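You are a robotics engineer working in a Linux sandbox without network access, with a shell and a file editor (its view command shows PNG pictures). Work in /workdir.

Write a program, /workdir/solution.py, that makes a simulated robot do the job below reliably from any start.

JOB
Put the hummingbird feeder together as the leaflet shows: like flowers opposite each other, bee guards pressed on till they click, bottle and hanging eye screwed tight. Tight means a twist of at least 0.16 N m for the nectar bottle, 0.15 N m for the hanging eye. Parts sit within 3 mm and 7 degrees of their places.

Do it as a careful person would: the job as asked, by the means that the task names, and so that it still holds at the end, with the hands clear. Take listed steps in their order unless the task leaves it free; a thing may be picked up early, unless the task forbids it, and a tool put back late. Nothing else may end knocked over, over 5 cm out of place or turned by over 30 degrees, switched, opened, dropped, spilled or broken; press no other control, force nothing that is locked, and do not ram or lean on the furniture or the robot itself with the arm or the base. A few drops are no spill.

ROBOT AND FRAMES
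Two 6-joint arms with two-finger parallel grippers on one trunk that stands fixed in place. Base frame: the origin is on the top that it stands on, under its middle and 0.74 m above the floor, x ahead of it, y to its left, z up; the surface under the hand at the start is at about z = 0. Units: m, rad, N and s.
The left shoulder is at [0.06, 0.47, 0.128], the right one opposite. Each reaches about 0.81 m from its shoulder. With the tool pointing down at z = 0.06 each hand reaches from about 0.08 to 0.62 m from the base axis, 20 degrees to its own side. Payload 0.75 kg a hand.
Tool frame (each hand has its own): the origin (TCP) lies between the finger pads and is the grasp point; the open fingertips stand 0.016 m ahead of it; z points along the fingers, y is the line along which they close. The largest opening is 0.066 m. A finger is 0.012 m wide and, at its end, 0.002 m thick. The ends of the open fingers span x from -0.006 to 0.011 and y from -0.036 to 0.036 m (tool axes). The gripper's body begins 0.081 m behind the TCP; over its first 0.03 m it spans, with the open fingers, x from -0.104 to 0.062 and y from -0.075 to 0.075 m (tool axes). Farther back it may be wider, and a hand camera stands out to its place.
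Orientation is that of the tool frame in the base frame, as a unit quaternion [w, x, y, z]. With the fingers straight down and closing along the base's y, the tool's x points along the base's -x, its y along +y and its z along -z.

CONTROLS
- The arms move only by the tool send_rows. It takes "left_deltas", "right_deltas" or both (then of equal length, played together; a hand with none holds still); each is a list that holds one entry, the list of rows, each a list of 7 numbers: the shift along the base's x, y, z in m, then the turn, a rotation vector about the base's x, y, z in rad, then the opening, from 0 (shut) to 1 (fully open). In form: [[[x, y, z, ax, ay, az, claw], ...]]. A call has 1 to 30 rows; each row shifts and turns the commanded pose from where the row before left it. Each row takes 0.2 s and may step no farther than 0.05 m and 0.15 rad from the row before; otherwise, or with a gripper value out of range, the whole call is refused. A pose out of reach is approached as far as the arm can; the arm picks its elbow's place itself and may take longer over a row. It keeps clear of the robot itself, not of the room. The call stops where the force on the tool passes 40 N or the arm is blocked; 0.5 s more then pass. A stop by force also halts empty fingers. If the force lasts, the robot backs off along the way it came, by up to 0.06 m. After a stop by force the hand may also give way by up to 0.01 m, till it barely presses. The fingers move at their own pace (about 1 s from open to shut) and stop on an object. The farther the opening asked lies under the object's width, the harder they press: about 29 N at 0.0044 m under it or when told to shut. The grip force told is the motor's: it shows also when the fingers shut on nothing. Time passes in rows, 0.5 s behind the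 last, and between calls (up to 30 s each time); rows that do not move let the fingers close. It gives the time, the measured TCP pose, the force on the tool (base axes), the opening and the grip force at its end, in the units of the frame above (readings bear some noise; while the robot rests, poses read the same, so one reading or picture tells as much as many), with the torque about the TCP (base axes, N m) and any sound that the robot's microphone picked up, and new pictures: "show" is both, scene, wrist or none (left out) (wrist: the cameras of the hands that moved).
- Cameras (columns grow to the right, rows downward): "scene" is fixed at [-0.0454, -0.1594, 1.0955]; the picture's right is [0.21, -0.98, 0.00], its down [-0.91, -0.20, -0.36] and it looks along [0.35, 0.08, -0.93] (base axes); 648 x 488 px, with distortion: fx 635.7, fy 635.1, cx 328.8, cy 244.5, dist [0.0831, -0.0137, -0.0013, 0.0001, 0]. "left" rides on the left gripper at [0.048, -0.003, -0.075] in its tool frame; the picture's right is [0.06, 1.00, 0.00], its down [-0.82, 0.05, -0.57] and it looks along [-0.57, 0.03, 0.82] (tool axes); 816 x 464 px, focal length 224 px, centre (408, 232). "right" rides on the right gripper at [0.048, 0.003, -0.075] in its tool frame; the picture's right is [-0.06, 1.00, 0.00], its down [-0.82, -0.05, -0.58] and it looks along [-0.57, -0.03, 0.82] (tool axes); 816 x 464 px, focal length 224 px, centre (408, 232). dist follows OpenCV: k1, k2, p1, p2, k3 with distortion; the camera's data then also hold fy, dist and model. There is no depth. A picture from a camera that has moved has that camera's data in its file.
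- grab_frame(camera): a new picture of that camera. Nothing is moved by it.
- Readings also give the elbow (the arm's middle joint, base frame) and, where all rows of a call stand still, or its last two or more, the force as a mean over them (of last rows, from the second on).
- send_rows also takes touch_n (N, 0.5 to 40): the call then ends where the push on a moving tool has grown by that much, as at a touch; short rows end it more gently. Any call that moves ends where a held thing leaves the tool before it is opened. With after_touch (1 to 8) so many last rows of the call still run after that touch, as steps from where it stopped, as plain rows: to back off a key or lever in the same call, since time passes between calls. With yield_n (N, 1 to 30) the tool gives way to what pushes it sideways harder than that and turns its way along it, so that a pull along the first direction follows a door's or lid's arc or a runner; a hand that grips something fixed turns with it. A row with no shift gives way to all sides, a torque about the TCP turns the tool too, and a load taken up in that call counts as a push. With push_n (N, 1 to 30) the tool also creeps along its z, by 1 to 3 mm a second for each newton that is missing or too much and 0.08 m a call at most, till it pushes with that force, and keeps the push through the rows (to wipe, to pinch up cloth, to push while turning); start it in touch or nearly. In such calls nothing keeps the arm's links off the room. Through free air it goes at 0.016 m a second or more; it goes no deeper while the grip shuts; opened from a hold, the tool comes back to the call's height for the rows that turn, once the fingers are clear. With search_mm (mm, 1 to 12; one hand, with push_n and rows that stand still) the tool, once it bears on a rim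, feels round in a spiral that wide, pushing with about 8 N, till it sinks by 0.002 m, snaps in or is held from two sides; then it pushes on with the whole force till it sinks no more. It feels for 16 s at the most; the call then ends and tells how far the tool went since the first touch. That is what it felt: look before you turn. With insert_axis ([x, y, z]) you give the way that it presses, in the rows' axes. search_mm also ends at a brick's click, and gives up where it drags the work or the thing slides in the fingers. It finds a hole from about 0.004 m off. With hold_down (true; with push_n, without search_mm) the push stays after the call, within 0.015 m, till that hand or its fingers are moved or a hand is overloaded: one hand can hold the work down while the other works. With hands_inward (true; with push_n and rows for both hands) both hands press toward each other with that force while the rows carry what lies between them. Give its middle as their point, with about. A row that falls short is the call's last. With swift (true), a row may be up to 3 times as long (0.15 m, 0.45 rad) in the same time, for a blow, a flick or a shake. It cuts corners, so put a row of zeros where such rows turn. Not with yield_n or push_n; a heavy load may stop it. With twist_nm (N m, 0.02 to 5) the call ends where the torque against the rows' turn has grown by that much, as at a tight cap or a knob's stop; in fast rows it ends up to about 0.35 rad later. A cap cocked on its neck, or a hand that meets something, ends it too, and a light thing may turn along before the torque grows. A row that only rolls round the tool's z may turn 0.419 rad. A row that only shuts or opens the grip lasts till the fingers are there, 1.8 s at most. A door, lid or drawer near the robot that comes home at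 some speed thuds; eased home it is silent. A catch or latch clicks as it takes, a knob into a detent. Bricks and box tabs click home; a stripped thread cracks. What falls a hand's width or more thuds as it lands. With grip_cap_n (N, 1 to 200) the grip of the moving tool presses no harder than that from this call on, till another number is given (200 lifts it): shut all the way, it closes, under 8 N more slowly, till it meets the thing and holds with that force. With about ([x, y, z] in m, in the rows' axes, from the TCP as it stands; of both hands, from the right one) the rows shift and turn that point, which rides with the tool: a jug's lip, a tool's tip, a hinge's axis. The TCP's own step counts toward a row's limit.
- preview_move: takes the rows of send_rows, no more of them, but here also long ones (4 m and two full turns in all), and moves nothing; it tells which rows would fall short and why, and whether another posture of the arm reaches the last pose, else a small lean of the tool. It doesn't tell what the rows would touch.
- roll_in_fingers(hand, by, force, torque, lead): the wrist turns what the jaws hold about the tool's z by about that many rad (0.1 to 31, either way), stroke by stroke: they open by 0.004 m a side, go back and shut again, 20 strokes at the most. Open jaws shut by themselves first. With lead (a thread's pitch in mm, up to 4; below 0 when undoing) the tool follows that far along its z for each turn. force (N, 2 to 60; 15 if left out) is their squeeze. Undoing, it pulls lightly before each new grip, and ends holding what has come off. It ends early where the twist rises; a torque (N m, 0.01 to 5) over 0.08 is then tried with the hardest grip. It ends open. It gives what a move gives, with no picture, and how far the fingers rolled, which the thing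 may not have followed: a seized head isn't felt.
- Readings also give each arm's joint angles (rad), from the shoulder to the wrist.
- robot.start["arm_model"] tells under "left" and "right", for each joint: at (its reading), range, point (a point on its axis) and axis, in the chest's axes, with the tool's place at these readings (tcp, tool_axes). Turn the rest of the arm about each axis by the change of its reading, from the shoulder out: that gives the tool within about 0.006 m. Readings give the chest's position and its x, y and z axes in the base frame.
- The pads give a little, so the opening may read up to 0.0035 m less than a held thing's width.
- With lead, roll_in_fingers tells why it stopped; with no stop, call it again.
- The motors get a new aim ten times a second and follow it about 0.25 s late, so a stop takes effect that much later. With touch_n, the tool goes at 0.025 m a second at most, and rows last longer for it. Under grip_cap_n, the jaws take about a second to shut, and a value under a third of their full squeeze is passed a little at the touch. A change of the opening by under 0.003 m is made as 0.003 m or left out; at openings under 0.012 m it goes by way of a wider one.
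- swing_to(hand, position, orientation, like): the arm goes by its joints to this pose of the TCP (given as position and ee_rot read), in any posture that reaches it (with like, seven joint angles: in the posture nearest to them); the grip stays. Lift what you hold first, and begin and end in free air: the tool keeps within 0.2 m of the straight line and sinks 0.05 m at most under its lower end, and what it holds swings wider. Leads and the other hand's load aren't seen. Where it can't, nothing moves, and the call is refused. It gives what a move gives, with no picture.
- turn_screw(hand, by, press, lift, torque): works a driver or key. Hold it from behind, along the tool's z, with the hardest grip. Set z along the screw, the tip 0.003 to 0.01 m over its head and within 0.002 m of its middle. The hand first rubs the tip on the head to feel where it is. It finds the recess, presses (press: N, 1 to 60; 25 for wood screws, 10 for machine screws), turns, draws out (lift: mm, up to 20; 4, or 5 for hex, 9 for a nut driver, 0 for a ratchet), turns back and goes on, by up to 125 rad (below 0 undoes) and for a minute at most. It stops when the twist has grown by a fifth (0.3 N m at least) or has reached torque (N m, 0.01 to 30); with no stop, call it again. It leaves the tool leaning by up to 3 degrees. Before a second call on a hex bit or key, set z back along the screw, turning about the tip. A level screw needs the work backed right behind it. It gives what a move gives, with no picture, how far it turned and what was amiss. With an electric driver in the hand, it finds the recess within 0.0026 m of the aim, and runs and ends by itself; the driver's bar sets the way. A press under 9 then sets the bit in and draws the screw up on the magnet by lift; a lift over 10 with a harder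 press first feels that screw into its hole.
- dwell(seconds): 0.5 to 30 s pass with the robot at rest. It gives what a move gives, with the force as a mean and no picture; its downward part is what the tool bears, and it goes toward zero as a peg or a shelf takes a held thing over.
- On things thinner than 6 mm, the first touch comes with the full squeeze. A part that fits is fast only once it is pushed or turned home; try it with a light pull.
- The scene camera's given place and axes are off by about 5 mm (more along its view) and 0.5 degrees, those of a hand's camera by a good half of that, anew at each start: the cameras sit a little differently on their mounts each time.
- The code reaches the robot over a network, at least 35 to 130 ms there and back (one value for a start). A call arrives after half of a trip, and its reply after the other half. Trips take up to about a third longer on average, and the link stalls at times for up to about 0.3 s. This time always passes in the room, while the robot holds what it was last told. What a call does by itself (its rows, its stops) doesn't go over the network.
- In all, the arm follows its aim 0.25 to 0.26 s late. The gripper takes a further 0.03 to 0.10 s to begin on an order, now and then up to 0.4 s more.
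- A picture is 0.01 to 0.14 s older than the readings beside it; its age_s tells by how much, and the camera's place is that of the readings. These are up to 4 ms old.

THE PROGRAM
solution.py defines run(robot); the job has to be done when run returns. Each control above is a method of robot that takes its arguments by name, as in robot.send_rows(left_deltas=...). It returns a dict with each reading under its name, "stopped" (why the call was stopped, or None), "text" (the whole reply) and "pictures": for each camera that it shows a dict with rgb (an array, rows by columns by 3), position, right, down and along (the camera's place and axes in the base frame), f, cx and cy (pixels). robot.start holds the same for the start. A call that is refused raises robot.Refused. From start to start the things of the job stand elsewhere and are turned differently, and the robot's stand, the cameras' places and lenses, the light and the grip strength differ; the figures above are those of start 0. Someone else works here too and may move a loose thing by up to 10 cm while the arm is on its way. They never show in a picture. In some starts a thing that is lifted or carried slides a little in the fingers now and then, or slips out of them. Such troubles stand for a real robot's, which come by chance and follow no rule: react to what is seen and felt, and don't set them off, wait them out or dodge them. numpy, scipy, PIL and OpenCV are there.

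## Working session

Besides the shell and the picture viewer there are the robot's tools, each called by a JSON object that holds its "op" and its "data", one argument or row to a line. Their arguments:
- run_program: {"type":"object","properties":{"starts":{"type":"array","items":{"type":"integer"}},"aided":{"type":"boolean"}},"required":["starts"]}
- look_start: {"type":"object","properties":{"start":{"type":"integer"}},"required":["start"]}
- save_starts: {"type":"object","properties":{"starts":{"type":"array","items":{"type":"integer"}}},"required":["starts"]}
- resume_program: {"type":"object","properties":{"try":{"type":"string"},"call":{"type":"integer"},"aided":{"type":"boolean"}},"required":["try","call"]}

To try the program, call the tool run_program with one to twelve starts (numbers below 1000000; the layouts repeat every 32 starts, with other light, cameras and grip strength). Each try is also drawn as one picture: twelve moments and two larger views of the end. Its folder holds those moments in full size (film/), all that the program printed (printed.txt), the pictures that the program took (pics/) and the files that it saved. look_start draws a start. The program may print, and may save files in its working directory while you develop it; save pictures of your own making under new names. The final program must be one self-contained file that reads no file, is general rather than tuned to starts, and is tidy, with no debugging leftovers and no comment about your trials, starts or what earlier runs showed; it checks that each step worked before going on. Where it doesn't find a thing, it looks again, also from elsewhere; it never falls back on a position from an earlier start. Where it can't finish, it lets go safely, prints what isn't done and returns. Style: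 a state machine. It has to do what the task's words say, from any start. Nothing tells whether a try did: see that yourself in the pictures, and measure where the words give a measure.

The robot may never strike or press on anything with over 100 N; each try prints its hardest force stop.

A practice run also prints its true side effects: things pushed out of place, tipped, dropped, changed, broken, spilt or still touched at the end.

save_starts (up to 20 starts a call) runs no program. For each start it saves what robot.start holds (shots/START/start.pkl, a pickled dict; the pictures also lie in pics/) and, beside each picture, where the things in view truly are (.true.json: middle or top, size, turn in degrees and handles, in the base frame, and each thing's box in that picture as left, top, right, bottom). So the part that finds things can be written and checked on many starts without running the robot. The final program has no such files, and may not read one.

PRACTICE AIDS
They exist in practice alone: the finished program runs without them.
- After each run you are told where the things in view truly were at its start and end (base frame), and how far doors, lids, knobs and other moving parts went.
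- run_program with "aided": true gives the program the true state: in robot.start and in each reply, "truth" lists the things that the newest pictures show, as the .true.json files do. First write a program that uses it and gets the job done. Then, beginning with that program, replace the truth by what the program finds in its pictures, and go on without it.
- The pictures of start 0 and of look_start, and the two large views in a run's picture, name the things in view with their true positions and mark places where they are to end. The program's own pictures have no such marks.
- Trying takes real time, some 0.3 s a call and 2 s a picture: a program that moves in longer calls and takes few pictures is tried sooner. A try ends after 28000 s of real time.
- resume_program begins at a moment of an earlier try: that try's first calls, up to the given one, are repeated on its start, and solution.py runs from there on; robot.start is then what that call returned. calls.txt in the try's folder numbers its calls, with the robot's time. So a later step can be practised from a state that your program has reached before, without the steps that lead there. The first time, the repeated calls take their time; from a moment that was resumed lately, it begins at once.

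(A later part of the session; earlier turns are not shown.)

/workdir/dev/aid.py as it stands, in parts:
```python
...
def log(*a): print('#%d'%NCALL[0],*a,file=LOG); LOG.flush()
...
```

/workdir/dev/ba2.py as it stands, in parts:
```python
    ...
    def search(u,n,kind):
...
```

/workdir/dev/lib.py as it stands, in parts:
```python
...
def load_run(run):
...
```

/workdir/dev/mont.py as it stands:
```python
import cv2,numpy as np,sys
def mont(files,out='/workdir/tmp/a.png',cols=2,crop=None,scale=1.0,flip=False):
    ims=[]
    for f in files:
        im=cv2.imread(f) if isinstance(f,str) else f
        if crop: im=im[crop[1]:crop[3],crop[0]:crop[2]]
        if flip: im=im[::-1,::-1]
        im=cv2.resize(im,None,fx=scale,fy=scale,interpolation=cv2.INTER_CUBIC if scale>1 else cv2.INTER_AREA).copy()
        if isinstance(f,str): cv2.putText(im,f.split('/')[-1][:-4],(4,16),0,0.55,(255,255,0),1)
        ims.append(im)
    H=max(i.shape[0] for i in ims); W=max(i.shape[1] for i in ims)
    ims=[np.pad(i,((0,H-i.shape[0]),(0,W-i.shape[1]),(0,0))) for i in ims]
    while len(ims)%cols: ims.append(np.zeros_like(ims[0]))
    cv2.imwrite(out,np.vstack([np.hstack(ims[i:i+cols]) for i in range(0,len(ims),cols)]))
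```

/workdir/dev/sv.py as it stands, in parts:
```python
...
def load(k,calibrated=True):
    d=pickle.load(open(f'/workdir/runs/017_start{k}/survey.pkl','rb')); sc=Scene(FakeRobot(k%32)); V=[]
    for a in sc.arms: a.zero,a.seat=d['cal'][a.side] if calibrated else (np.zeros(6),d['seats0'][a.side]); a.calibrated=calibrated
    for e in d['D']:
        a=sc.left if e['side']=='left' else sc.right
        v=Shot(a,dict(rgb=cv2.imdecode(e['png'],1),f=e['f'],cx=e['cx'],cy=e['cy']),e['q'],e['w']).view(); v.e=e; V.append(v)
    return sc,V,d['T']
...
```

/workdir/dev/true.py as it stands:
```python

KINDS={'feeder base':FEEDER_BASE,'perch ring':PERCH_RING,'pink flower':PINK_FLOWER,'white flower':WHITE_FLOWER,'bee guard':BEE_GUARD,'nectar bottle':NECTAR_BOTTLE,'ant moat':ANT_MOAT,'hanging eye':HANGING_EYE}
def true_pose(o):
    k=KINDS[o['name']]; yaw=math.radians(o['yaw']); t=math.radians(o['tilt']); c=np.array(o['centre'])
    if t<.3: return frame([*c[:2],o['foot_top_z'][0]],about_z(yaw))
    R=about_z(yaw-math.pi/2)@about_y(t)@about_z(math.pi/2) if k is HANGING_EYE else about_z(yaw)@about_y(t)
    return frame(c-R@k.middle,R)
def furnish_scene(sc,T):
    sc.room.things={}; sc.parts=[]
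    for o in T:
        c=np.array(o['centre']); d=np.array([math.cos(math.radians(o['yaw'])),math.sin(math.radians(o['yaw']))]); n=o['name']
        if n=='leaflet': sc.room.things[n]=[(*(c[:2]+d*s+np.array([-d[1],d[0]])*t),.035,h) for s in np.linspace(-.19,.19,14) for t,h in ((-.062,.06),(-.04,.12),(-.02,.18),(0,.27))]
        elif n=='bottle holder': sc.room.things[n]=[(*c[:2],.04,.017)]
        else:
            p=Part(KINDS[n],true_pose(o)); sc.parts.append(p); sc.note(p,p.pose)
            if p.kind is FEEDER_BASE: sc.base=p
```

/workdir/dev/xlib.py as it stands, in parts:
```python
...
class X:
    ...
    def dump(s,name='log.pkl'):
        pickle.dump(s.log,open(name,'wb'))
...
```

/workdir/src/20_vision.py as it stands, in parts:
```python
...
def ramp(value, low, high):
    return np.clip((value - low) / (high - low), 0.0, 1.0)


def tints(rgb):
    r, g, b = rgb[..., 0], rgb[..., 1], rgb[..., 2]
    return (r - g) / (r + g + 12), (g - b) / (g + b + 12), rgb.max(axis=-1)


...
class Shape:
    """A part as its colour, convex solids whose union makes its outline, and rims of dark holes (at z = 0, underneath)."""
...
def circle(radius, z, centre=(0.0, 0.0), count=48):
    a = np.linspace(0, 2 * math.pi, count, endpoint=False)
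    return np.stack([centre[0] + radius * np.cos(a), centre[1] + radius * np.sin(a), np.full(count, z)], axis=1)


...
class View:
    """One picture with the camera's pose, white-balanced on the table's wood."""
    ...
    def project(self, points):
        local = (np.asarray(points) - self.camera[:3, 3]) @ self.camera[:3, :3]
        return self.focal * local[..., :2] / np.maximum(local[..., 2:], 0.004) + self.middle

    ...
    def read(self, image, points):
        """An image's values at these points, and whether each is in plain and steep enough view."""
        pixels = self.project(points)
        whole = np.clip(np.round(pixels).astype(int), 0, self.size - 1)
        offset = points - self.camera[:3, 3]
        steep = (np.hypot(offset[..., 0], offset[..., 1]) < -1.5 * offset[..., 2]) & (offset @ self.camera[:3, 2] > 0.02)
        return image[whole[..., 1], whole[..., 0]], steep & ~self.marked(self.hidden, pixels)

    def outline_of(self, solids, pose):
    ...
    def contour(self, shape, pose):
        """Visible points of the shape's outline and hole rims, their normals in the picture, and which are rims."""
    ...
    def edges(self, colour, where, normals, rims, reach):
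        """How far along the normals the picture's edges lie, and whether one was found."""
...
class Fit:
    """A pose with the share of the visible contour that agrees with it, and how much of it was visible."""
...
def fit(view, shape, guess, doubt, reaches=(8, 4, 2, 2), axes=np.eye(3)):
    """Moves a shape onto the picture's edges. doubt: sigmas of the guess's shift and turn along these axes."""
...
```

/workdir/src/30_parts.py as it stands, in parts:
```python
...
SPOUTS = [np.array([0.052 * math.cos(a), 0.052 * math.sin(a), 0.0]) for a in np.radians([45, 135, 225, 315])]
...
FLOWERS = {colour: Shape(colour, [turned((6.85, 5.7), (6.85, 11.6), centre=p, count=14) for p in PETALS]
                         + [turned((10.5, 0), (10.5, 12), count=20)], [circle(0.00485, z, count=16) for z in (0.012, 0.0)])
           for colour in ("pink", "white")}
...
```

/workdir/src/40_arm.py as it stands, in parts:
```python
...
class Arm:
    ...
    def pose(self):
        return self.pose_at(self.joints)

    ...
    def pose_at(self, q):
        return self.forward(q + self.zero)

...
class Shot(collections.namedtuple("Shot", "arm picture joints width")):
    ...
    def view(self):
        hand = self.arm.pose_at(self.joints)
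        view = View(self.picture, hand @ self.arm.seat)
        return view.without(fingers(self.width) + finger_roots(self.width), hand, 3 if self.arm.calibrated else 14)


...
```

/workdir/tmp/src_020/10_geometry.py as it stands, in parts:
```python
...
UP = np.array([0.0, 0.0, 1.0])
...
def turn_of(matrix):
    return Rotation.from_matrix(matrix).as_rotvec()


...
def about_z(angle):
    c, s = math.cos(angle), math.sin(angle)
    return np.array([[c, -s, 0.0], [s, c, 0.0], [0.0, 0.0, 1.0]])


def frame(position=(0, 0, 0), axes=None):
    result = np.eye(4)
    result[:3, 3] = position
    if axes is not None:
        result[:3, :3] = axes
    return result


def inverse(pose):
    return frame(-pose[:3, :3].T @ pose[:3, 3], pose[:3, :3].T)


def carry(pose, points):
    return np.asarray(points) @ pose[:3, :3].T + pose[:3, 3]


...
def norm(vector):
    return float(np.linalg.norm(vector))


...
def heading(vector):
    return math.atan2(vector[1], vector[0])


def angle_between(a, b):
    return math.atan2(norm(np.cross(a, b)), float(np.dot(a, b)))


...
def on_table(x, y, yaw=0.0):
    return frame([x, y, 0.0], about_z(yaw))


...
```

View /workdir/tmp/a.png

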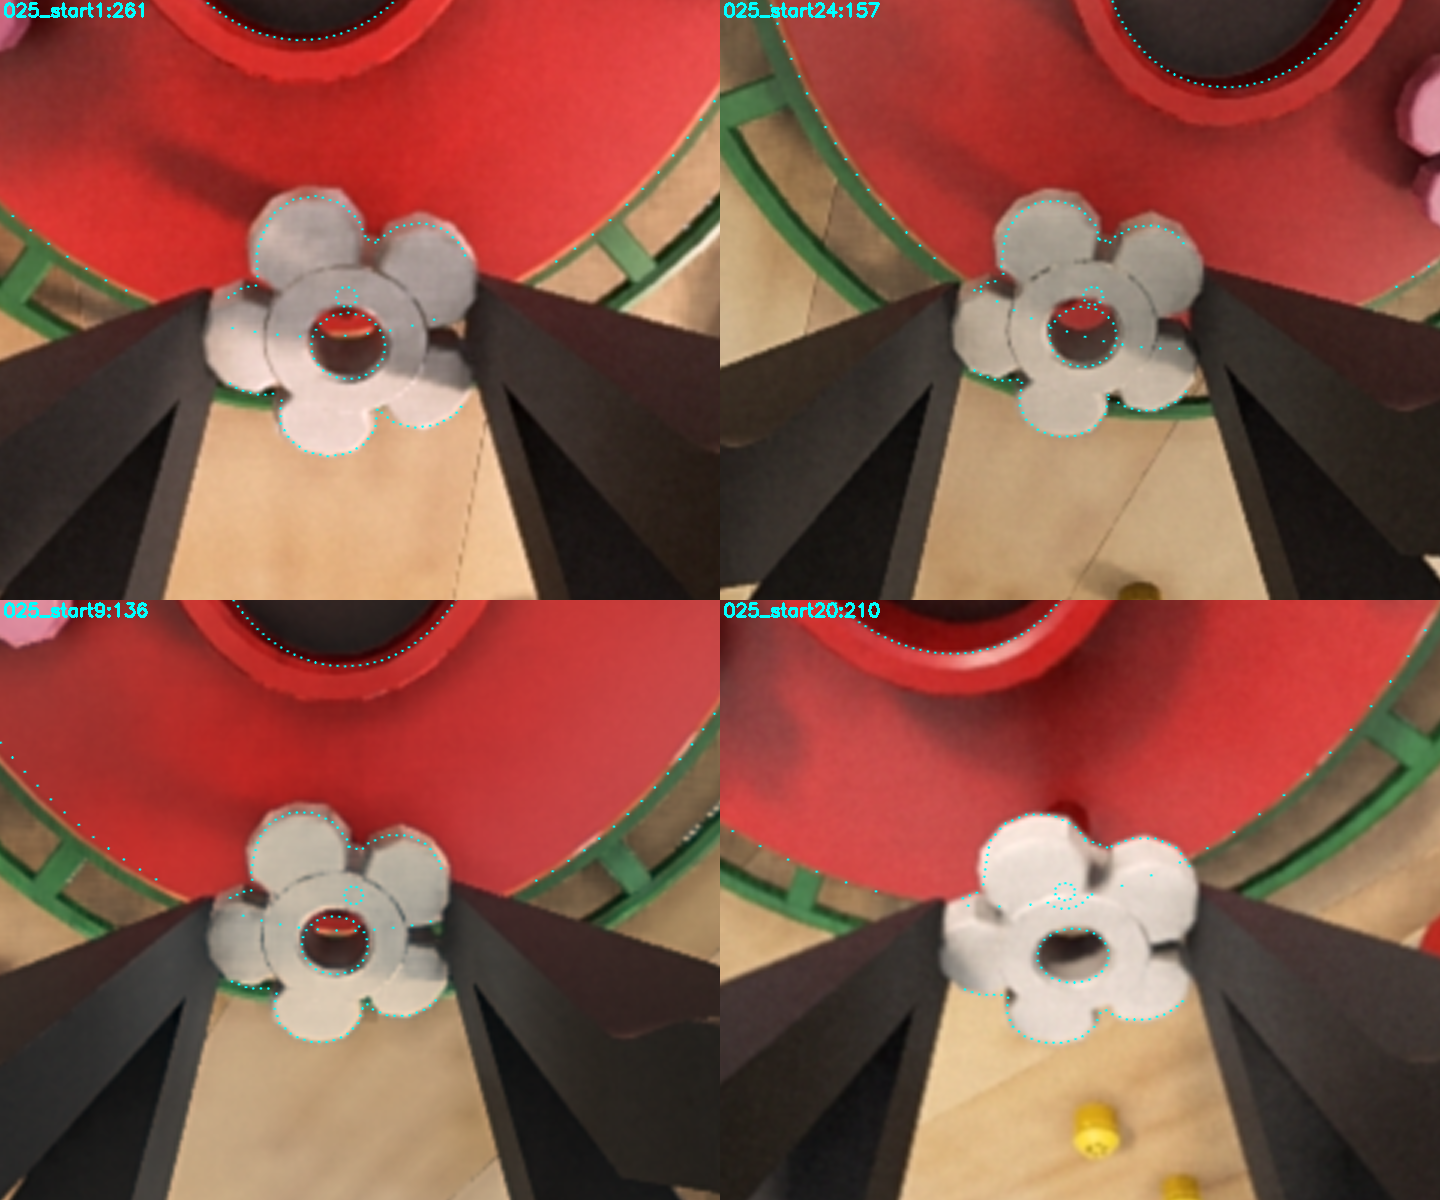

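```bash
cd /workdir/dev; export OMP_NUM_THREADS=1; cat > fv2.py <<'E'
from lib import *
ims=[];cache={}
for a in sys.argv[1:]:
    run,n=a.split(':'); n=int(n)
    if run not in cache: cache[run]=load_run(run)
    sc,d,shot=cache[run]; s=shot(n); v=s.view(); H=s.arm.pose_at(s.joints)
    F=[f for f in d['FITS'] if f[0]==n]; fl=[f for f in F if f[1] in('pink','white')][0]
    sh=FLOWERS[fl[1]]; print(a,(inverse(H)@fl[2])[:3,3]*1000,(inverse(H)@fl[3])[:3,3]*1000,fl[4],s.width)
    for dz in (0,-.002,-.004):
        f=fit(v,sh,H@frame([-dz*.53,0,dz])@inverse(H)@fl[2],[0.002, 0.001, 0.002, 0.01, 0.04, 0.03],(8,4,3,2),H[:3,:3]); print('  ',dz,(inverse(H)@f.pose)[:3,3]*1000,f.agreement,np.degrees(turn_of(f.pose[:3,:3]@fl[2][:3,:3].T)@H[:3,:3]))
    f=fit(v,sh,fl[2],[0.002, 0.001, 0.002, 0.01, 0.04, 0.2],(8,4,3,2),H[:3,:3]); print('  free spin',(inverse(H)@f.pose)[:3,3]*1000,f.agreement,np.degrees(turn_of(f.pose[:3,:3]@fl[2][:3,:3].T)@H[:3,:3]))
    f=fit(v,sh,fl[2],[0.004, 0.002, 0.004, 0.1, 0.1, 0.2],(8,4,3,2),H[:3,:3]); print('  free',(inverse(H)@f.pose)[:3,3]*1000,f.agreement,np.degrees(turn_of(f.pose[:3,:3]@fl[2][:3,:3].T)@H[:3,:3]))
    P,nn,r=v.contour(sh,fl[3]); u=v.project(carry(fl[3],P)); o,ok=v.edges(sh.colour,u,nn,r,5)
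    S=6; im=cv2.resize(np.clip(v.rgb,0,255).astype(np.uint8)[:,:,::-1],None,fx=S,fy=S,interpolation=cv2.INTER_CUBIC)
    for w,e,k in zip(u,u+o[:,None]*nn,ok):
        cv2.circle(im,tuple(np.round((w+.5)*S).astype(int)),2,(255,255,0),-1)
        if k: cv2.circle(im,tuple(np.round((e+.5)*S).astype(int)),2,(0,255,0),-1)
    ims.append(im[140*S:255*S,345*S:465*S])
mont(ims,cols=2)
E
python3 fv2.py 025_start1:261 025_start24:157 025_start9:136 024_start2:227
```

```text
025_start1:261 [ 1.8283  1.2625 20.254 ] [ 1.7336  1.2218 20.4189] 0.5966386554621849 0.0343
   0 [ 1.7336  1.2218 20.4189] 0.5966386554621849 [-0.0265  0.0821  0.0387]
   -0.002 [ 2.089   1.2272 19.8996] 0.6068376068376068 [-0.0103  0.8189 -0.1373]
   -0.004 [ 2.6308  1.284  19.1632] 0.6186440677966102 [-0.005   1.38   -0.1126]
  free spin [ 1.7588  1.2264 20.3865] 0.5966386554621849 [-0.0213  0.111   0.0401]
  free [ 1.7939  1.2876 20.3394] 0.6068376068376068 [-0.8139 -0.1645 -0.3215]
025_start24:157 [ 0.985   1.116  19.7924] [ 0.629   1.0324 20.3893] 0.660377358490566 0.0341
   0 [ 0.629   1.0324 20.3893] 0.660377358490566 [-0.0252  0.7681 -0.0361]
   -0.002 [ 1.0157  1.0435 19.7942] 0.6355140186915887 [-0.0171  1.6772 -0.0393]
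   -0.004 [ 1.46    1.0522 19.1383] 0.6761904761904762 [-0.0182  2.3843 -0.1859]
  free spin [ 0.6202  1.0297 20.3994] 0.660377358490566 [-0.0274  0.745  -0.0427]
  free [ 0.7945  1.1848 20.203 ] 0.6666666666666666 [-1.3167  1.3953 -0.4981]
025_start9:136 [ 2.6239  0.7714 20.7293] [ 2.0488  0.7046 21.4786] 0.6923076923076923 0.0342
   0 [ 2.0488  0.7046 21.4786] 0.6923076923076923 [-0.03    0.4153 -0.3091]
   -0.002 [ 2.8986  0.8156 20.3081] 0.638095238095238 [-0.011   0.6655 -0.2193]
   -0.004 [ 3.3903  0.8879 19.6062] 0.6407766990291263 [-0.0009  1.0998 -0.1003]
  free spin [ 2.0111  0.6861 21.5345] 0.7019230769230769 [-0.0377  0.3986 -0.5542]
  free [ 1.2846  0.7827 22.5303] 0.6862745098039216 [-1.7843 -3.0356 -1.3274]
024_start2:227 [ 2.9661 -0.5583 18.1069] [ 3.2021 -0.5519 17.967 ] 0.6568627450980392 0.034
   0 [ 3.2021 -0.5519 17.967 ] 0.6568627450980392 [ 0.0532 -0.2691 -0.1604]
   -0.002 [ 3.7629 -0.5357 17.215 ] 0.6634615384615384 [ 0.0423  0.5565 -0.091 ]
   -0.004 [ 4.4859 -0.577  16.2056] 0.6571428571428571 [0.0194 0.8967 0.093 ]
  free spin [ 3.2316 -0.549  17.9284] 0.6666666666666666 [ 0.0479 -0.2627 -0.25  ]
  free [ 3.2185 -0.6694 17.9356] 0.6699029126213593 [ 0.8106 -0.1843 -0.0781]
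```

View /workdir/tmp/a.png

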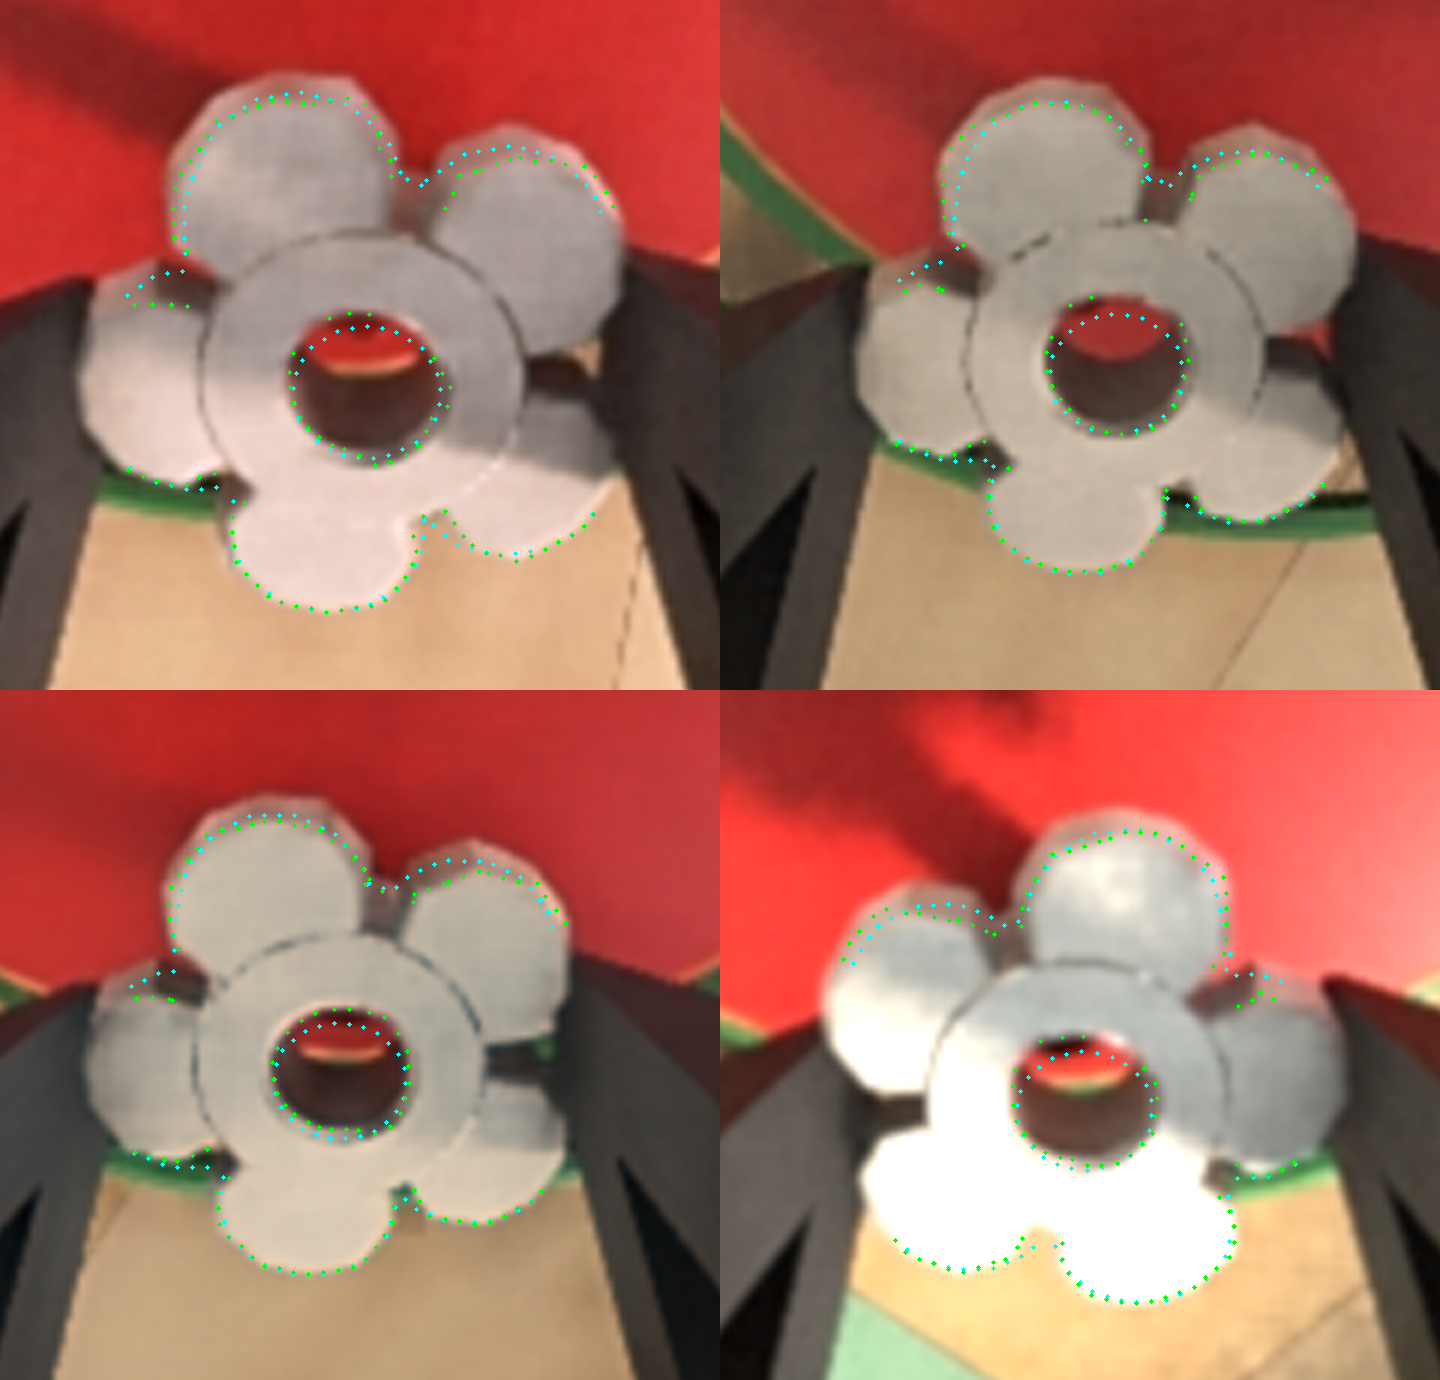

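```bash
cd /workdir/dev; cat > ins.py <<'E'
import glob,re,sys,collections,numpy as np
np.set_printoptions(precision=1,suppress=True,linewidth=200)
R=collections.defaultdict(list)
for r in sorted(sum([glob.glob('/workdir/runs/'+p+'_*') for p in sys.argv[1:]],[])):
    L=open(r+'/log.txt').read().split('\n'); take=None
    for i,l in enumerate(L):
        if ' TAKE ' in l: take=re.search('TAKE (.*?) (left|right)',l).group(1); t0=l.split()[0]
        if 'left the tool' in l and 'TROUBLE' in l: print('DROP',r[-12:],take,t0,l.split()[0])
        if '    slipped ' in l:
            dn=[x for x in L[:i] if '   down' in x][-1]; sh,f=map(float,dn.split('short')[1].split())
            ok='  in ' in L[i+1]; nxt=[x for x in L[i+1:i+4] if '   down' in x]
            s2=float(nxt[0].split('short')[1].split()[0]) if ok and nxt else np.nan
            R[take].append((ok,sh,f,s2,'True' in l))
for k,v in R.items():
    v=np.array(v,float); ok=v[:,0]>0
    print(k,len(v),'miss',(~ok).sum(),'slipped',int(v[:,4].sum()))
    print('   ok short',np.sort(v[ok,1])[-10:],'force',np.sort(v[ok,2])[-8:],'2nd',np.sort(v[ok,3][~np.isnan(v[ok,3])])[-8:])
    print('   miss short',v[~ok,1],'force',v[~ok,2])
E
python3 ins.py 022 023 024 025
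```

```text
DROP /022_start67 pink flower #175 #188
DROP s/024_start4 perch ring #65 #80
DROP s/024_start4 base #147 #158
DROP /025_start21 perch ring #82 #93
DROP /025_start23 white flower #165 #178
white flower 70 miss 11 slipped 2
   ok short [0.5 0.5 0.7 0.7 0.8 0.9 1.  2.  2.2 2.4] force [ 6.3  6.3  6.3  6.4  6.9  7.  14.3 19.5] 2nd [ 0.9  1.   1.   1.   1.1  1.2  7.1 13.2]
   miss short [0.6 0.8 3.4 4.1 3.7 3.3 5.5 7.7 7.5 5.4 8.7] force [ 9.2  7.3  6.9 20.2 19.5 13.4 19.7 19.6 18.9 19.5 19.9]
pink flower 59 miss 1 slipped 1
   ok short [0.5 0.6 0.6 0.6 0.6 0.7 0.8 0.9 1.  1. ] force [6.1 6.2 6.3 6.3 6.5 6.5 6.8 7. ] 2nd [0.8 0.9 1.  1.2 1.3 1.7 1.8 1.9]
   miss short [9.3] force [20.7]
bee guard 210 miss 114 slipped 9
   ok short [0.9 0.9 0.9 1.7 1.8 1.8 1.8 2.1 2.4 2.6] force [12.1 12.7 13.3 13.6 16.  17.3 17.9 18.1] 2nd []
   miss short [-3.9 10.7 10.3  9.9 10.3 10.3  3.9  0.6  2.1  9.3 10.2 10.7 10.2 10.2  9.8 10.3 10.7 10.6 10.2  9.3 10.7  9.5  8.8  1.9  4.4  4.6  3.6  4.2  4.   4.   4.   4.5  3.4  3.7  3.7  3.9  4.4  4.5  4.3
  4.3  4.3  4.6  4.3  4.6  4.   4.3  4.   4.3  3.6  4.5  4.5  4.6  4.1  4.3  4.4  3.6  3.9  4.2  3.5  3.8  5.3  5.8  5.6  6.2  5.7  5.8  4.   4.1  4.2  4.7  4.1  3.9  6.1  6.4  5.9  6.3  6.3  5.7
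  7.   6.4  6.8  6.5  6.7  6.6  6.8  6.6  6.7  6.7  6.7  6.6  7.1  7.   6.7  7.1  6.8  6.5  6.5  6.2  6.1  6.3  4.8  3.5  4.6  3.4  4.2  3.3  3.3  5.3  3.5  5.6  6.   4.6  5.3  3.9] force [ 4.2 20.  22.1 21.6 24.  23.9  6.5  6.1 16.7 19.9 21.  23.3 22.8 22.4 22.7 20.6 21.9 21.7 20.3 21.7 21.7 25.9 25.3 16.3 19.8 19.3 14.3 17.4 15.  19.6 19.  16.5 20.2 18.8 17.3 18.6 19.4 15.9 17.7
 20.  17.5 19.  17.8 16.9 18.5 20.  19.3 20.8 20.7 20.2 18.9 18.4 15.1 14.4 11.1 14.  13.  18.7 14.2 15.6 19.2 15.4 16.7 16.5 18.9 15.   9.3 18.2 13.6 13.9  9.5 16.7 21.6 19.2 18.8 20.7 20.7 17.8
 17.1 18.8 18.4 18.7 19.4 17.9 18.7 15.1 16.  14.9 18.7 18.1 16.1 16.9 18.  17.2  9.6 13.5 15.3 17.8 18.3 14.7 13.7 14.8 20.6 14.3 15.2 17.5 13.8 18.2 16.2 16.2 10.6 11.5  3.7  2.8]
bottle 25 miss 4 slipped 0
   ok short [0.4 0.5 0.5 0.6 0.6 0.7 0.8 0.8 0.9 1. ] force [ 8.6  8.6  8.8  8.8  8.9  9.3  9.4 11.1] 2nd []
   miss short [7.2 7.4 7.5 7.7] force [20.2 19.1 20.7 19. ]
ant moat 21 miss 0 slipped 0
   ok short [0.2 0.2 0.2 0.2 0.3 0.4 0.4 0.6 0.9 0.9] force [5.8 5.9 6.  6.1 6.5 6.9 6.9 7.1] 2nd [0.4 0.5 0.5 0.5 0.8 1.  1.6 1.7]
   miss short [] force []
hanging eye 23 miss 2 slipped 0
   ok short [-0.2 -0.1 -0.1 -0.1 -0.   0.1  0.2  0.4  0.5  1.1] force [ 7.4  8.9 10.1 10.8 11.2 11.3 12.9 13.4] 2nd []
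   miss short [2.4 5.9] force [ 5.1 18.2]
```

```bash
cd /workdir/dev; python3 ins.py 024 025 | grep -A2 -E "guard|eye|bottle"; cd ../runs; for r in 024_* 025_*; do echo -n "$r: "; grep -c "slipped " $r/log.txt | tr '\n' ' '; grep TROUBLE $r/log.txt | cut -d' ' -f3- | cut -c1-50 | sort | uniq -c | tr -s ' ' | tr '\n' ';'; echo; done
```

```text
bee guard 86 miss 14 slipped 0
   ok short [0.8 0.9 0.9 0.9 0.9 0.9 1.8 1.8 2.4 2.6] force [10.6 11.1 11.5 11.6 12.1 12.7 13.6 16. ] 2nd []
   miss short [4.8 3.5 4.6 3.4 4.2 3.3 3.3 5.3 3.5 5.6 6.  4.6 5.3 3.9] force [13.7 14.8 20.6 14.3 15.2 17.5 13.8 18.2 16.2 16.2 10.6 11.5  3.7  2.8]
bottle 21 miss 4 slipped 0
   ok short [0.1 0.2 0.2 0.2 0.4 0.5 0.6 0.6 0.8 1. ] force [8.3 8.4 8.6 8.6 8.8 8.8 9.3 9.4] 2nd []
   miss short [7.2 7.4 7.5 7.7] force [20.2 19.1 20.7 19. ]
--
hanging eye 18 miss 1 slipped 0
   ok short [-0.5 -0.2 -0.1 -0.1 -0.1 -0.   0.1  0.4  0.5  1.1] force [ 6.9  7.   7.4 10.8 11.2 11.3 12.9 13.4] 2nd []
   miss short [5.9] force [18.2]
024_start1: 8  2 the pink flower is not where it was; 7 the right arm was stopped: out of reach;
024_start11: 12 
024_start12: 11 
024_start14: 11  1 the bottle's stud is not where it was; 1 the hanging eye is not where it was;
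024_start2: 16  1 the fingers do not hold the base rightly; 4 the hanging eye is not where it was; 2 the white flower has slipped in the fingers;
024_start4: 13  1 the base is not where it was; 1 the bottle's stud is not where it was; 1 the left arm was stopped: stopped in row 1 (left h; 1 the left arm was stopped: stopped in row 5 (left h; 1 the pink flower does not sit on its place;
024_start5: 12  1 the fingers do not hold the hanging eye rightly;
024_start6: 11 
024_start8: 13  1 the pink flower is not where it was;
024_start9: 0  1 the perch ring does not sit on its place; 5 the right arm cannot reach [0.125 0.1 0.125]; 1 the right arm cannot reach [0.126 0.1 0.125];
025_start1: 4  1 the perch ring is not where it was; 1 the white flower does not sit on its place; 6 the white flower still does not sit on its place;
025_start15: 15  1 something is in the bottle's way; 1 the hanging eye is not where it was;
025_start16: 12  1 the bottle's stud is not where it was;
025_start18: 11  1 the hanging eye is not where it was;
025_start19: 11  1 the bottle's stud is not where it was; 1 the perch ring is not where it was;
025_start2: 11  1 the ant moat is not where it was; 1 the bottle's stud is not where it was;
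025_start20: 12  1 the fingers do not hold the hanging eye rightly; 6 the hanging eye is not where it was;
025_start21: 13  1 the left arm was stopped: stopped in row 6 (left h;
025_start23: 15  1 the pink flower has slipped in the fingers; 1 the right arm was stopped: stopped in row 5 (right; 1 the white flower is not where it was;
025_start24: 5  6 no loose pink flower or white flower is to be seen; 1 the right arm was stopped: out of reach;
025_start25: 3  7 the pink flower is not where it was;
025_start9: 21 
```

```bash
cd /workdir/dev; export OMP_NUM_THREADS=1; cat > fb.py <<'E'
from lib import *
for r in sorted(glob.glob('/workdir/runs/02[45]_*')):
    run=r.split('/')[-1]; d=pickle.load(open(r+'/rec.pkl','rb')); L=open(r+'/log.txt').read().split('\n')
    A=[(int(l.split()[0][1:]),float(l.split()[3].split('/')[0])) for l in L if ' fit base ' in l]
    if A: a=np.array([x[1] for x in A]); print(run,len(a),np.percentile(a,[5,25,50]).round(2),[n for n,x in A if x<.75][:14])
E
python3 fb.py; grep -E "calibrated|^#[0-9]* base" ../runs/025_start9/log.txt;  sed -n '/^#12[0-9] TAKE/,/^#190/p' ../runs/025_start9/log.txt | cut -c1-150 | head -70
```

```text
024_start1 33 [0.76 0.85 0.93] [188, 206]
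024_start11 29 [0.82 0.98 0.99] [86]
024_start12 33 [0.81 0.99 0.99] [88]
024_start14 33 [0.68 0.84 0.93] [85, 134, 201, 206]
024_start2 41 [0.71 0.79 0.93] [146, 148, 155, 157, 209]
024_start4 43 [0.79 0.92 0.98] [76, 131]
024_start5 35 [0.82 0.94 0.99] [103]
024_start6 28 [0.77 0.91 0.96] [78, 84]
024_start8 35 [0.8  0.94 0.97] [85]
024_start9 16 [0.13 0.67 0.68] [87, 89, 131, 132, 163, 164, 195, 196, 227, 228, 259, 260, 291, 292]
025_start1 45 [0.71 0.84 0.93] [158, 378, 379]
025_start15 41 [0.81 0.87 0.99] [84]
025_start16 34 [0.72 0.94 0.97] [102, 475, 497]
025_start18 33 [0.84 0.96 1.  ] [93]
025_start19 28 [0.74 0.9  0.95] [118, 314]
025_start2 34 [0.68 0.86 0.95] [104, 132, 216, 228, 514]
025_start20 34 [0.75 0.9  0.96] [84, 207]
025_start21 36 [0.8  0.94 0.96] []
025_start23 38 [0.69 0.93 0.98] [83, 320, 326]
025_start24 21 [0.76 0.91 0.95] [83]
025_start25 17 [0.77 0.84 0.94] [123]
025_start9 48 [0.68 0.78 0.98] [84, 136, 148, 153, 156, 162, 164, 170, 173]
#45 calibrated left 8 agree 8 cost 28 [  0.    1.5 -11.   47.4 -13.6 -69.4   4.6   1.   -4.5   2.3  -0.5   0.9]
#62 calibrated right 8 agree 8 cost 26 [ -0.   -5.9   1.   47.6  -6.1 -18.5  -0.5   2.6  -0.8  -6.    3.8  -1. ]
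#65 base [224.3 -18.3] -14 T(214 -17 z0 yaw-103 tilt0) [np.float64(-23.0), np.float64(-35.4)]
#123 TAKE white flower right score 4.6 [ 231.6 -293.1] -> [ 241.  -107.1   55. ] tilts 0 0
#125      fit white 0.96/92 [0.2 0.4 0.4] [ 0. -0.  0.]
#125      fit white 0.96/92 [0.2 0.4 0.4] [ 0. -0.  0.]
#125      fit white 0.51/89 [1.2 1.3 0.4] [ 0.  -0.   0.4]
#125   seen [ 231.7 -292.6] T(226 -292 z0 yaw-110 tilt0)
#127      fit white 0.88/121 [0.1 0.3 0.6] [ 0. -0.  0.]
#127      fit white 0.88/121 [0.1 0.3 0.6] [ 0. -0. -0.]
#127      fit white 0.45/117 [1.4 1.6 1.5] [ 0.  -0.   0.2]
#127   seen [ 231.8 -292.3] T(226 -292 z0 yaw-110 tilt0)
#128     settled 1 [0.1 0.7 0. ]
#132      fit white 0.74/104 [ 0.6  1.3 -1.2] [-0.8  0.7 -0.1]
#132   held [-1.1  0.4  1. ] w 0.0342 27.2 T(225 -291 z26 yaw-110 tilt1)
#134      fit white 0.64/104 [ 0.1  0.5 -1.5] [-0.  -0.   0.6]
#134      fit base 1.00/183 [2.  0.8 2.4] [0.  0.1 0.3]
#135     settled 1 [-0.3  0.3 -1.3]
#136      fit white 0.69/104 [ 0.3 -0.5 -0.7] [0.4 0.2 0.3]
#136      fit base 0.70/191 [ 1.9  0.5 -1.6] [ 0.1 -0.   0.9]
#138     settled 2 [-0.2 -0.4  0. ]
#140     down 2 [ 0.1  1.  -5.5] short 5.5 19.7
#141      fit white 0.72/103 [-0.1 -0.2  0. ] [-0.4 -0.3  0.5]
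#141     slipped False [0. 0. 0.] 0
#144      fit white 0.70/105 [-0.1  0.3  0.7] [-0.6 -0.4 -0. ]
#144      fit base 0.77/185 [ 0.1  1.3 -2.5] [-0.  -0.1  0.9]
#147     settled 3 [ 0.6  0.2 -0. ]
#148      fit white 0.68/105 [ 0.1 -0.3 -0.2] [-0.1 -0.1  0.2]
#148      fit base 0.70/188 [ 0.6  0.5 -2.6] [ 0.  -0.1  0. ]
#149     down 1 [ 0.7  1.8 -3.4] short 7.7 19.6
#150      fit white 0.72/105 [ 0.2 -0.5 -0. ] [-0.5 -0.3  0.6]
#150     slipped False [0. 0. 0.] 0
#153      fit white 0.77/105 [ 0.2 -0.2  0.4] [-1.  -0.6  0.5]
#153      fit base 0.69/193 [-0.4  0.4 -2.5] [ 0.  -0.1 -0.1]
#155     settled 2 [-0.3 -0.4  0. ]
#156      fit white 0.75/104 [ 0.1 -0.2  0.4] [-0.6 -0.4  0.4]
#156      fit base 0.68/185 [ 0.4 -0.1 -2.3] [ 0.1 -0.1  0.1]
#157     settled 1 [-0.4 -0.4 -0. ]
#158     down 1 [ 0.8  2.2 -3.5] short 7.5 18.9
#159      fit white 0.75/104 [ 0.1 -0.4  0.3] [-0.8 -0.5  0.7]
#159     slipped False [0. 0. 0.] 0
#162      fit white 0.76/105 [0.1 0.  0.7] [-0.9 -0.6  0.5]
#162      fit base 0.70/188 [-0.5  0.  -2.6] [ 0.  -0.   0.1]
#163     settled 1 [ 0.2 -0.4  0.9]
#164      fit white 0.74/106 [ 0.1 -0.2  0.5] [-1.1 -0.8  0.6]
#164      fit base 0.68/185 [ 0.3  0.2 -1.9] [ 0.1 -0.1 -0.1]
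#166     down 2 [ 1.   1.7 -5.8] short 5.4 19.5
#167      fit white 0.82/106 [-0.1  0.3  1.7] [-1.9 -1.3  0.5]
#167     slipped False [ 0.3  0.1 -1.7] 2
#170      fit white 0.83/106 [0.1 0.  0.2] [-1.1 -0.7  0. ]
#170      fit base 0.72/185 [ 0.4  2.2 -2.4] [ 0.  -0.1  0.4]
#172     settled 2 [-0.4  0.   0.1]
#173      fit white 0.79/105 [ 0.1 -0.2 -0.1] [-1.1 -0.7  0.2]
#173      fit base 0.66/193 [ 0.7  0.  -2.3] [ 0.1 -0.1 -0.1]
#174     settled 1 [ 0.6 -0.3  0. ]
#175     down 1 [ 0.8  2.3 -2.4] short 8.7 19.9
#176      fit white 0.75/107 [ 0.2 -0.4 -0.2] [-1.  -0.6  0. ]
#176     slipped False [0. 0. 0.] 0
#179      fit white 0.76/107 [ 0.2 -0.3 -0.1] [-1.  -0.7 -0. ]
#179      fit base 0.77/184 [-0.2  0.5 -2.7] [ 0.  -0.1  0.3]
#180     settled 1 [-0.  0.  0.]
#181      fit white 0.76/106 [ 0.2 -0.5 -0.3] [-0.9 -0.5 -0.1]
#181      fit base 1.00/176 [-1.6  0.   1.3] [ 0.   0.  -1.1]
#182     settled 1 [-0.2 -0.2  0.4]
#183     down 1 [  0.2  -0.  -12. ] short -0.6 5.2
#184      fit white 0.79/108 [ 0.3 -0.4 -0.3] [-1.  -0.7 -0.1]
#184     slipped False [0. 0. 0.] 0
#184   in [ 0.1 -0.2 -7.6] [1.6 3.6 5.2]
#185     down 1 [ -0.3   0.5 -11.6] short 0.8 5.7
#185   let go [ 245.7 -101.    37.1] [1.4 3.  5.7]
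#188      fit base 1.00/192 [-0.6 -0.2  1.3] [ 0.   0.1 -0.3]
#188      fit white 0.68/114 [-0.1 -0.8 -0.7] [1.7 0.3 0.7]
#188      fit white 0.71/115 [ 0.1 -0.7 -0.8] [  2.6  -0.  -22.1]
```

```bash
cd /workdir/dev; export OMP_NUM_THREADS=1; cat > fl2.py <<'E'
# caches the views at the last look before each flower descent
from lib import *
C=[]
for r in sorted(glob.glob('/workdir/runs/02[2-5]_*')):
    run=r.split('/')[-1]; L=open(r+'/log.txt').read().split('\n')
    if not any('flower' in l and 'TAKE' in l for l in L): continue
    sc,d,shot=load_run(run); take=None
    for i,l in enumerate(L):
        if ' TAKE ' in l: take=l
        if take and 'flower' in take and ' 55. ]' in take and 'slipped ' in l and 'TROUBLE' not in l:
            dn=[x for x in L[:i] if '   down' in x][-1]; n=max(k for k in d['SHOTS'] if k<int(dn.split()[0][1:])); s=d['SHOTS'][n]
            F=[f for f in d['FITS'] if f[0]==n]; fl=[f for f in F if f[1] in('pink','white')]; b=[f for f in F if f[1]=='red']
            if not fl or not b or not s['truth']: continue
            sh=shot(n); v=sh.view(); v.rgb=v.rgb.astype(np.float16)
            C.append(dict(run=run,n=n,v=vars(v),H=sc.right.pose_at(s['q']),fl=fl[0],b=b[-1],truth=s['truth'],ok='  in ' in L[i+1]))
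pickle.dump(C,open('/workdir/tmp/flc.pkl','wb')); print(len(C))
E
python3 fl2.py; cat > fl3.py <<'E'
from lib import *
C=pickle.load(open('/workdir/tmp/flc.pkl','rb'))
def mk(c):
    v=View.__new__(View); v.__dict__.update(c['v']); v.rgb=v.rgb.astype(np.float32); return v
out=[]
for c in C:
    v=mk(c); colour=c['fl'][1]; pose=c['fl'][3]
    tb=[o for o in c['truth'] if o['name']=='feeder base'][0]; tf=max([o for o in c['truth'] if 'flower' in o['name']],key=lambda o:o['centre'][2])
    # pixels in the side band of the petals nearest the camera
    top=v.outline_of([p[p[:,2]>.011] for p in FLOWERS[colour].solids],pose); al=v.outline_of(FLOWERS[colour].solids,pose)
    band=(al>0)&(cv2.dilate(top,np.ones((3,3),np.uint8))==0)&(v.hidden==0); out_=(cv2.dilate(al,np.ones((15,15),np.uint8))>0)&(cv2.dilate(al,np.ones((9,9),np.uint8))==0)&(v.hidden==0)
    w,s,b=tints(v.rgb); red=out_&(w>.25); wood=out_&(w<.2)&(w>0)&(s>.08); tp_=cv2.erode(top,np.ones((5,5),np.uint8))>0
    out.append((colour,[np.median(x[m]) if m.any() else np.nan for m in (band,tp_,red,wood) for x in (w,s,b)]))
for col in('white','pink'):
    A=np.array([o[1] for o in out if o[0]==col]); print(col); print(np.nanpercentile(A,[3,25,50,75,97],axis=0).round(2))
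E
python3 fl3.py
```

```text
121
white
[[  0.05   0.01 161.44   0.01   0.   164.17   0.46  -0.01 139.51   0.07   0.1  122.09]
 [  0.09   0.03 171.88   0.02   0.02 185.91   0.54   0.02 154.44   0.09   0.13 173.05]
 [  0.1    0.04 182.62   0.03   0.02 201.75   0.56   0.03 167.     0.09   0.14 185.66]
 [  0.12   0.05 206.62   0.03   0.04 218.31   0.59   0.04 182.75   0.1    0.16 203.5 ]
 [  0.16   0.06 246.64   0.05   0.05 250.09   0.62   0.05 248.48   0.13   0.18 270.29]]
pink
[[  0.27  -0.11 134.     0.22  -0.12 148.73   0.44   0.   136.15   0.08   0.11 103.01]
 [  0.34  -0.08 156.53   0.25  -0.11 171.12   0.52   0.01 150.94   0.08   0.13 154.38]
 [  0.38  -0.07 171.44   0.26  -0.09 186.62   0.56   0.02 164.19   0.09   0.14 177.  ]
 [  0.4   -0.06 189.8    0.28  -0.08 199.94   0.58   0.03 176.5    0.1    0.16 193.94]
 [  0.43  -0.03 225.75   0.29  -0.06 253.57   0.63   0.05 211.36   0.12   0.19 226.39]]
```

```bash
cd /workdir/dev; export OMP_NUM_THREADS=1; cat > fl3.py <<'E'
from lib import *
import lib
C=pickle.load(open('/workdir/tmp/flc.pkl','rb'))
def mk(c):
    v=View.__new__(View); v.__dict__.update(c['v']); v.rgb=v.rgb.astype(np.float32); return v
old=lib.likeness
def lk(colour,rgb):
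    w,s,b=tints(rgb)
    if colour=='w1': return ramp(np.abs(s),.115,.06)*ramp(np.abs(w-.06),.25,.12)*ramp(b,70,110)
    if colour=='w2': return ramp(np.abs(s),.13,.05)*ramp(w,.45,.15)*ramp(w,-.1,-.03)*ramp(b,70,110)
    if colour=='p1': return ramp(s,.02,-.04)*ramp(w,.55,.42)*ramp(w,.05,.15)
    return old(colour,rgb)
lib.likeness=lk
R=collections.defaultdict(list)
for c in C:
    v=mk(c); colour=c['fl'][1]; H=c['H']
    tb=[o for o in c['truth'] if o['name']=='feeder base'][0]; tf=max([o for o in c['truth'] if 'flower' in o['name']],key=lambda o:o['centre'][2])
    TB=on_table(*tb['centre'][:2],math.radians(tb['yaw'])); ts=min((carry(TB,p+UP*.055) for p in SPOUTS),key=lambda p:norm(p-tf['centre']))
    if c['b'][4]<.85: continue
    for name in [colour]+(['w1','w2'] if colour=='white' else ['p1']):
        S=FLOWERS[colour]; sh=Shape(name,S.solids,S.holes); f=Fit(c['fl'][2])
        for k in range(2): f=fit(v,sh,f.pose,[0.002, 0.001, 0.002, 0.01, 0.04, 0.03],(8,4,3,2),H[:3,:3])
        es=min((carry(c['b'][3],p+UP*.055) for p in SPOUTS),key=lambda p:norm(p-f.pose[:3,3]))
        e=(np.array(tf['centre'])-UP*.006-ts-(carry(f.pose,UP*.006)-UP*.006-es))@about_z(heading(H[:3,0]))*1000
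        R[name].append([*e,f.agreement])
for k,E in R.items(): E=np.array(E); print(k,len(E),E.mean(0).round(2),E.std(0).round(2),np.abs(E).max(0).round(1),E[:,3].min())
E
python3 fl3.py
```

```text
white 57 [-0.05 -0.39  1.83  0.82] [1.04 0.96 0.88 0.11] [3.  3.2 4.2 1. ] 0.46153846153846156
w1 57 [-0.75 -0.34  0.86  0.9 ] [0.79 0.97 0.51 0.04] [2.4 3.1 1.9 1. ] 0.75
w2 57 [-0.78 -0.34  0.81  0.9 ] [0.79 0.97 0.54 0.04] [2.5 3.1 1.9 1. ] 0.7833333333333333
pink 49 [-0.58 -0.11  1.04  0.88] [0.72 0.88 0.56 0.07] [2.  2.3 2.4 1. ] 0.5245901639344263
p1 49 [-0.59 -0.12  1.07  0.9 ] [0.72 0.88 0.57 0.04] [2.  2.3 2.5 1. ] 0.8073394495412844
```

```bash
cd /workdir/dev; export OMP_NUM_THREADS=1; python3 - <<'E'
s=open('fl3.py').read()
s=s.replace("R[name].append([*e,f.agreement])","a=math.radians(tf['yaw'])-heading(H[:3,0]); R[name].append([*e,f.agreement,math.cos(a),math.sin(a),math.degrees(angle_between(H[:3,2],-UP))*np.sign(H[2,0])])")
s=s.replace("E[:,3].min())","""E[:,3].min())
for k in('w1','p1'):
    E=np.array(R[k]); A=np.vstack([np.c_[E[:,4],-E[:,5],np.ones(len(E)),np.zeros(len(E))],np.c_[E[:,5],E[:,4],np.zeros(len(E)),np.ones(len(E))]]); y=np.r_[E[:,0],E[:,1]]
    x=np.linalg.lstsq(A,y,rcond=None)[0]; r=(y-A@x).reshape(2,-1); print(k,x.round(2),r.std(1).round(2),np.abs(r).max(1)); print(np.round(E[:,6]))""")
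open('fl3.py','w').write(s)
E
python3 fl3.py
```

```text
white 57 [-0.05 -0.39  1.83  0.82 -0.08 -0.15  0.26] [1.04 0.96 0.88 0.11 0.68 0.71 4.76] [ 3.   3.2  4.2  1.   1.   1.  24.1] 0.46153846153846156
w1 57 [-0.75 -0.34  0.86  0.9  -0.08 -0.15  0.26] [0.79 0.97 0.51 0.04 0.68 0.71 4.76] [ 2.4  3.1  1.9  1.   1.   1.  24.1] 0.75
w2 57 [-0.78 -0.34  0.81  0.9  -0.08 -0.15  0.26] [0.79 0.97 0.54 0.04 0.68 0.71 4.76] [ 2.5  3.1  1.9  1.   1.   1.  24.1] 0.7833333333333333
pink 49 [-0.58 -0.11  1.04  0.88 -0.15  0.    0.27] [0.72 0.88 0.56 0.07 0.66 0.73 6.19] [ 2.   2.3  2.4  1.   1.   1.  24.1] 0.5245901639344263
p1 49 [-0.59 -0.12  1.07  0.9  -0.15  0.    0.27] [0.72 0.88 0.57 0.04 0.66 0.73 6.19] [ 2.   2.3  2.5  1.   1.   1.  24.1] 0.8073394495412844
w1 [ 0.82 -0.08 -0.68 -0.23] [0.58 0.74] [2.0877 3.0376]
[  0.  -0.   0.   0.   0.   0.  -0.   0.  -0.   0.   0.   0.  -0.  -0.   0.  -0.   0.  -0.   0.   0.   0. -12.   0.  -0.   0.   0.  -0.   0.  -0.  24.   0.   0.   0.  -0.  12.   0.  -0.  -0.  -0.
   0.  -0.  -0.  -0. -12. -12.   0.  -0.   0.   0.  -0.   0.   0.   0.  -0.  -0.   0.  12.]
p1 [ 0.85 -0.07 -0.46 -0.13] [0.49 0.58] [1.3797 1.3867]
[-12.   0.  -0.  -0.  -0.  -0.   0.  -0. -24.   0.   0.   0.   0.   0.  -0.  -0.  -0.   0.   0.  -0.  24.   0.  -0.  -0.  -0.  -0.   0.   0.  -0.   0.   0.   0.  -0. -12.  -0.   0.  -0.  -0.  -0.
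   0.  12.  12.   0.  12.   0.   0.   0.  -0.   0.]
```

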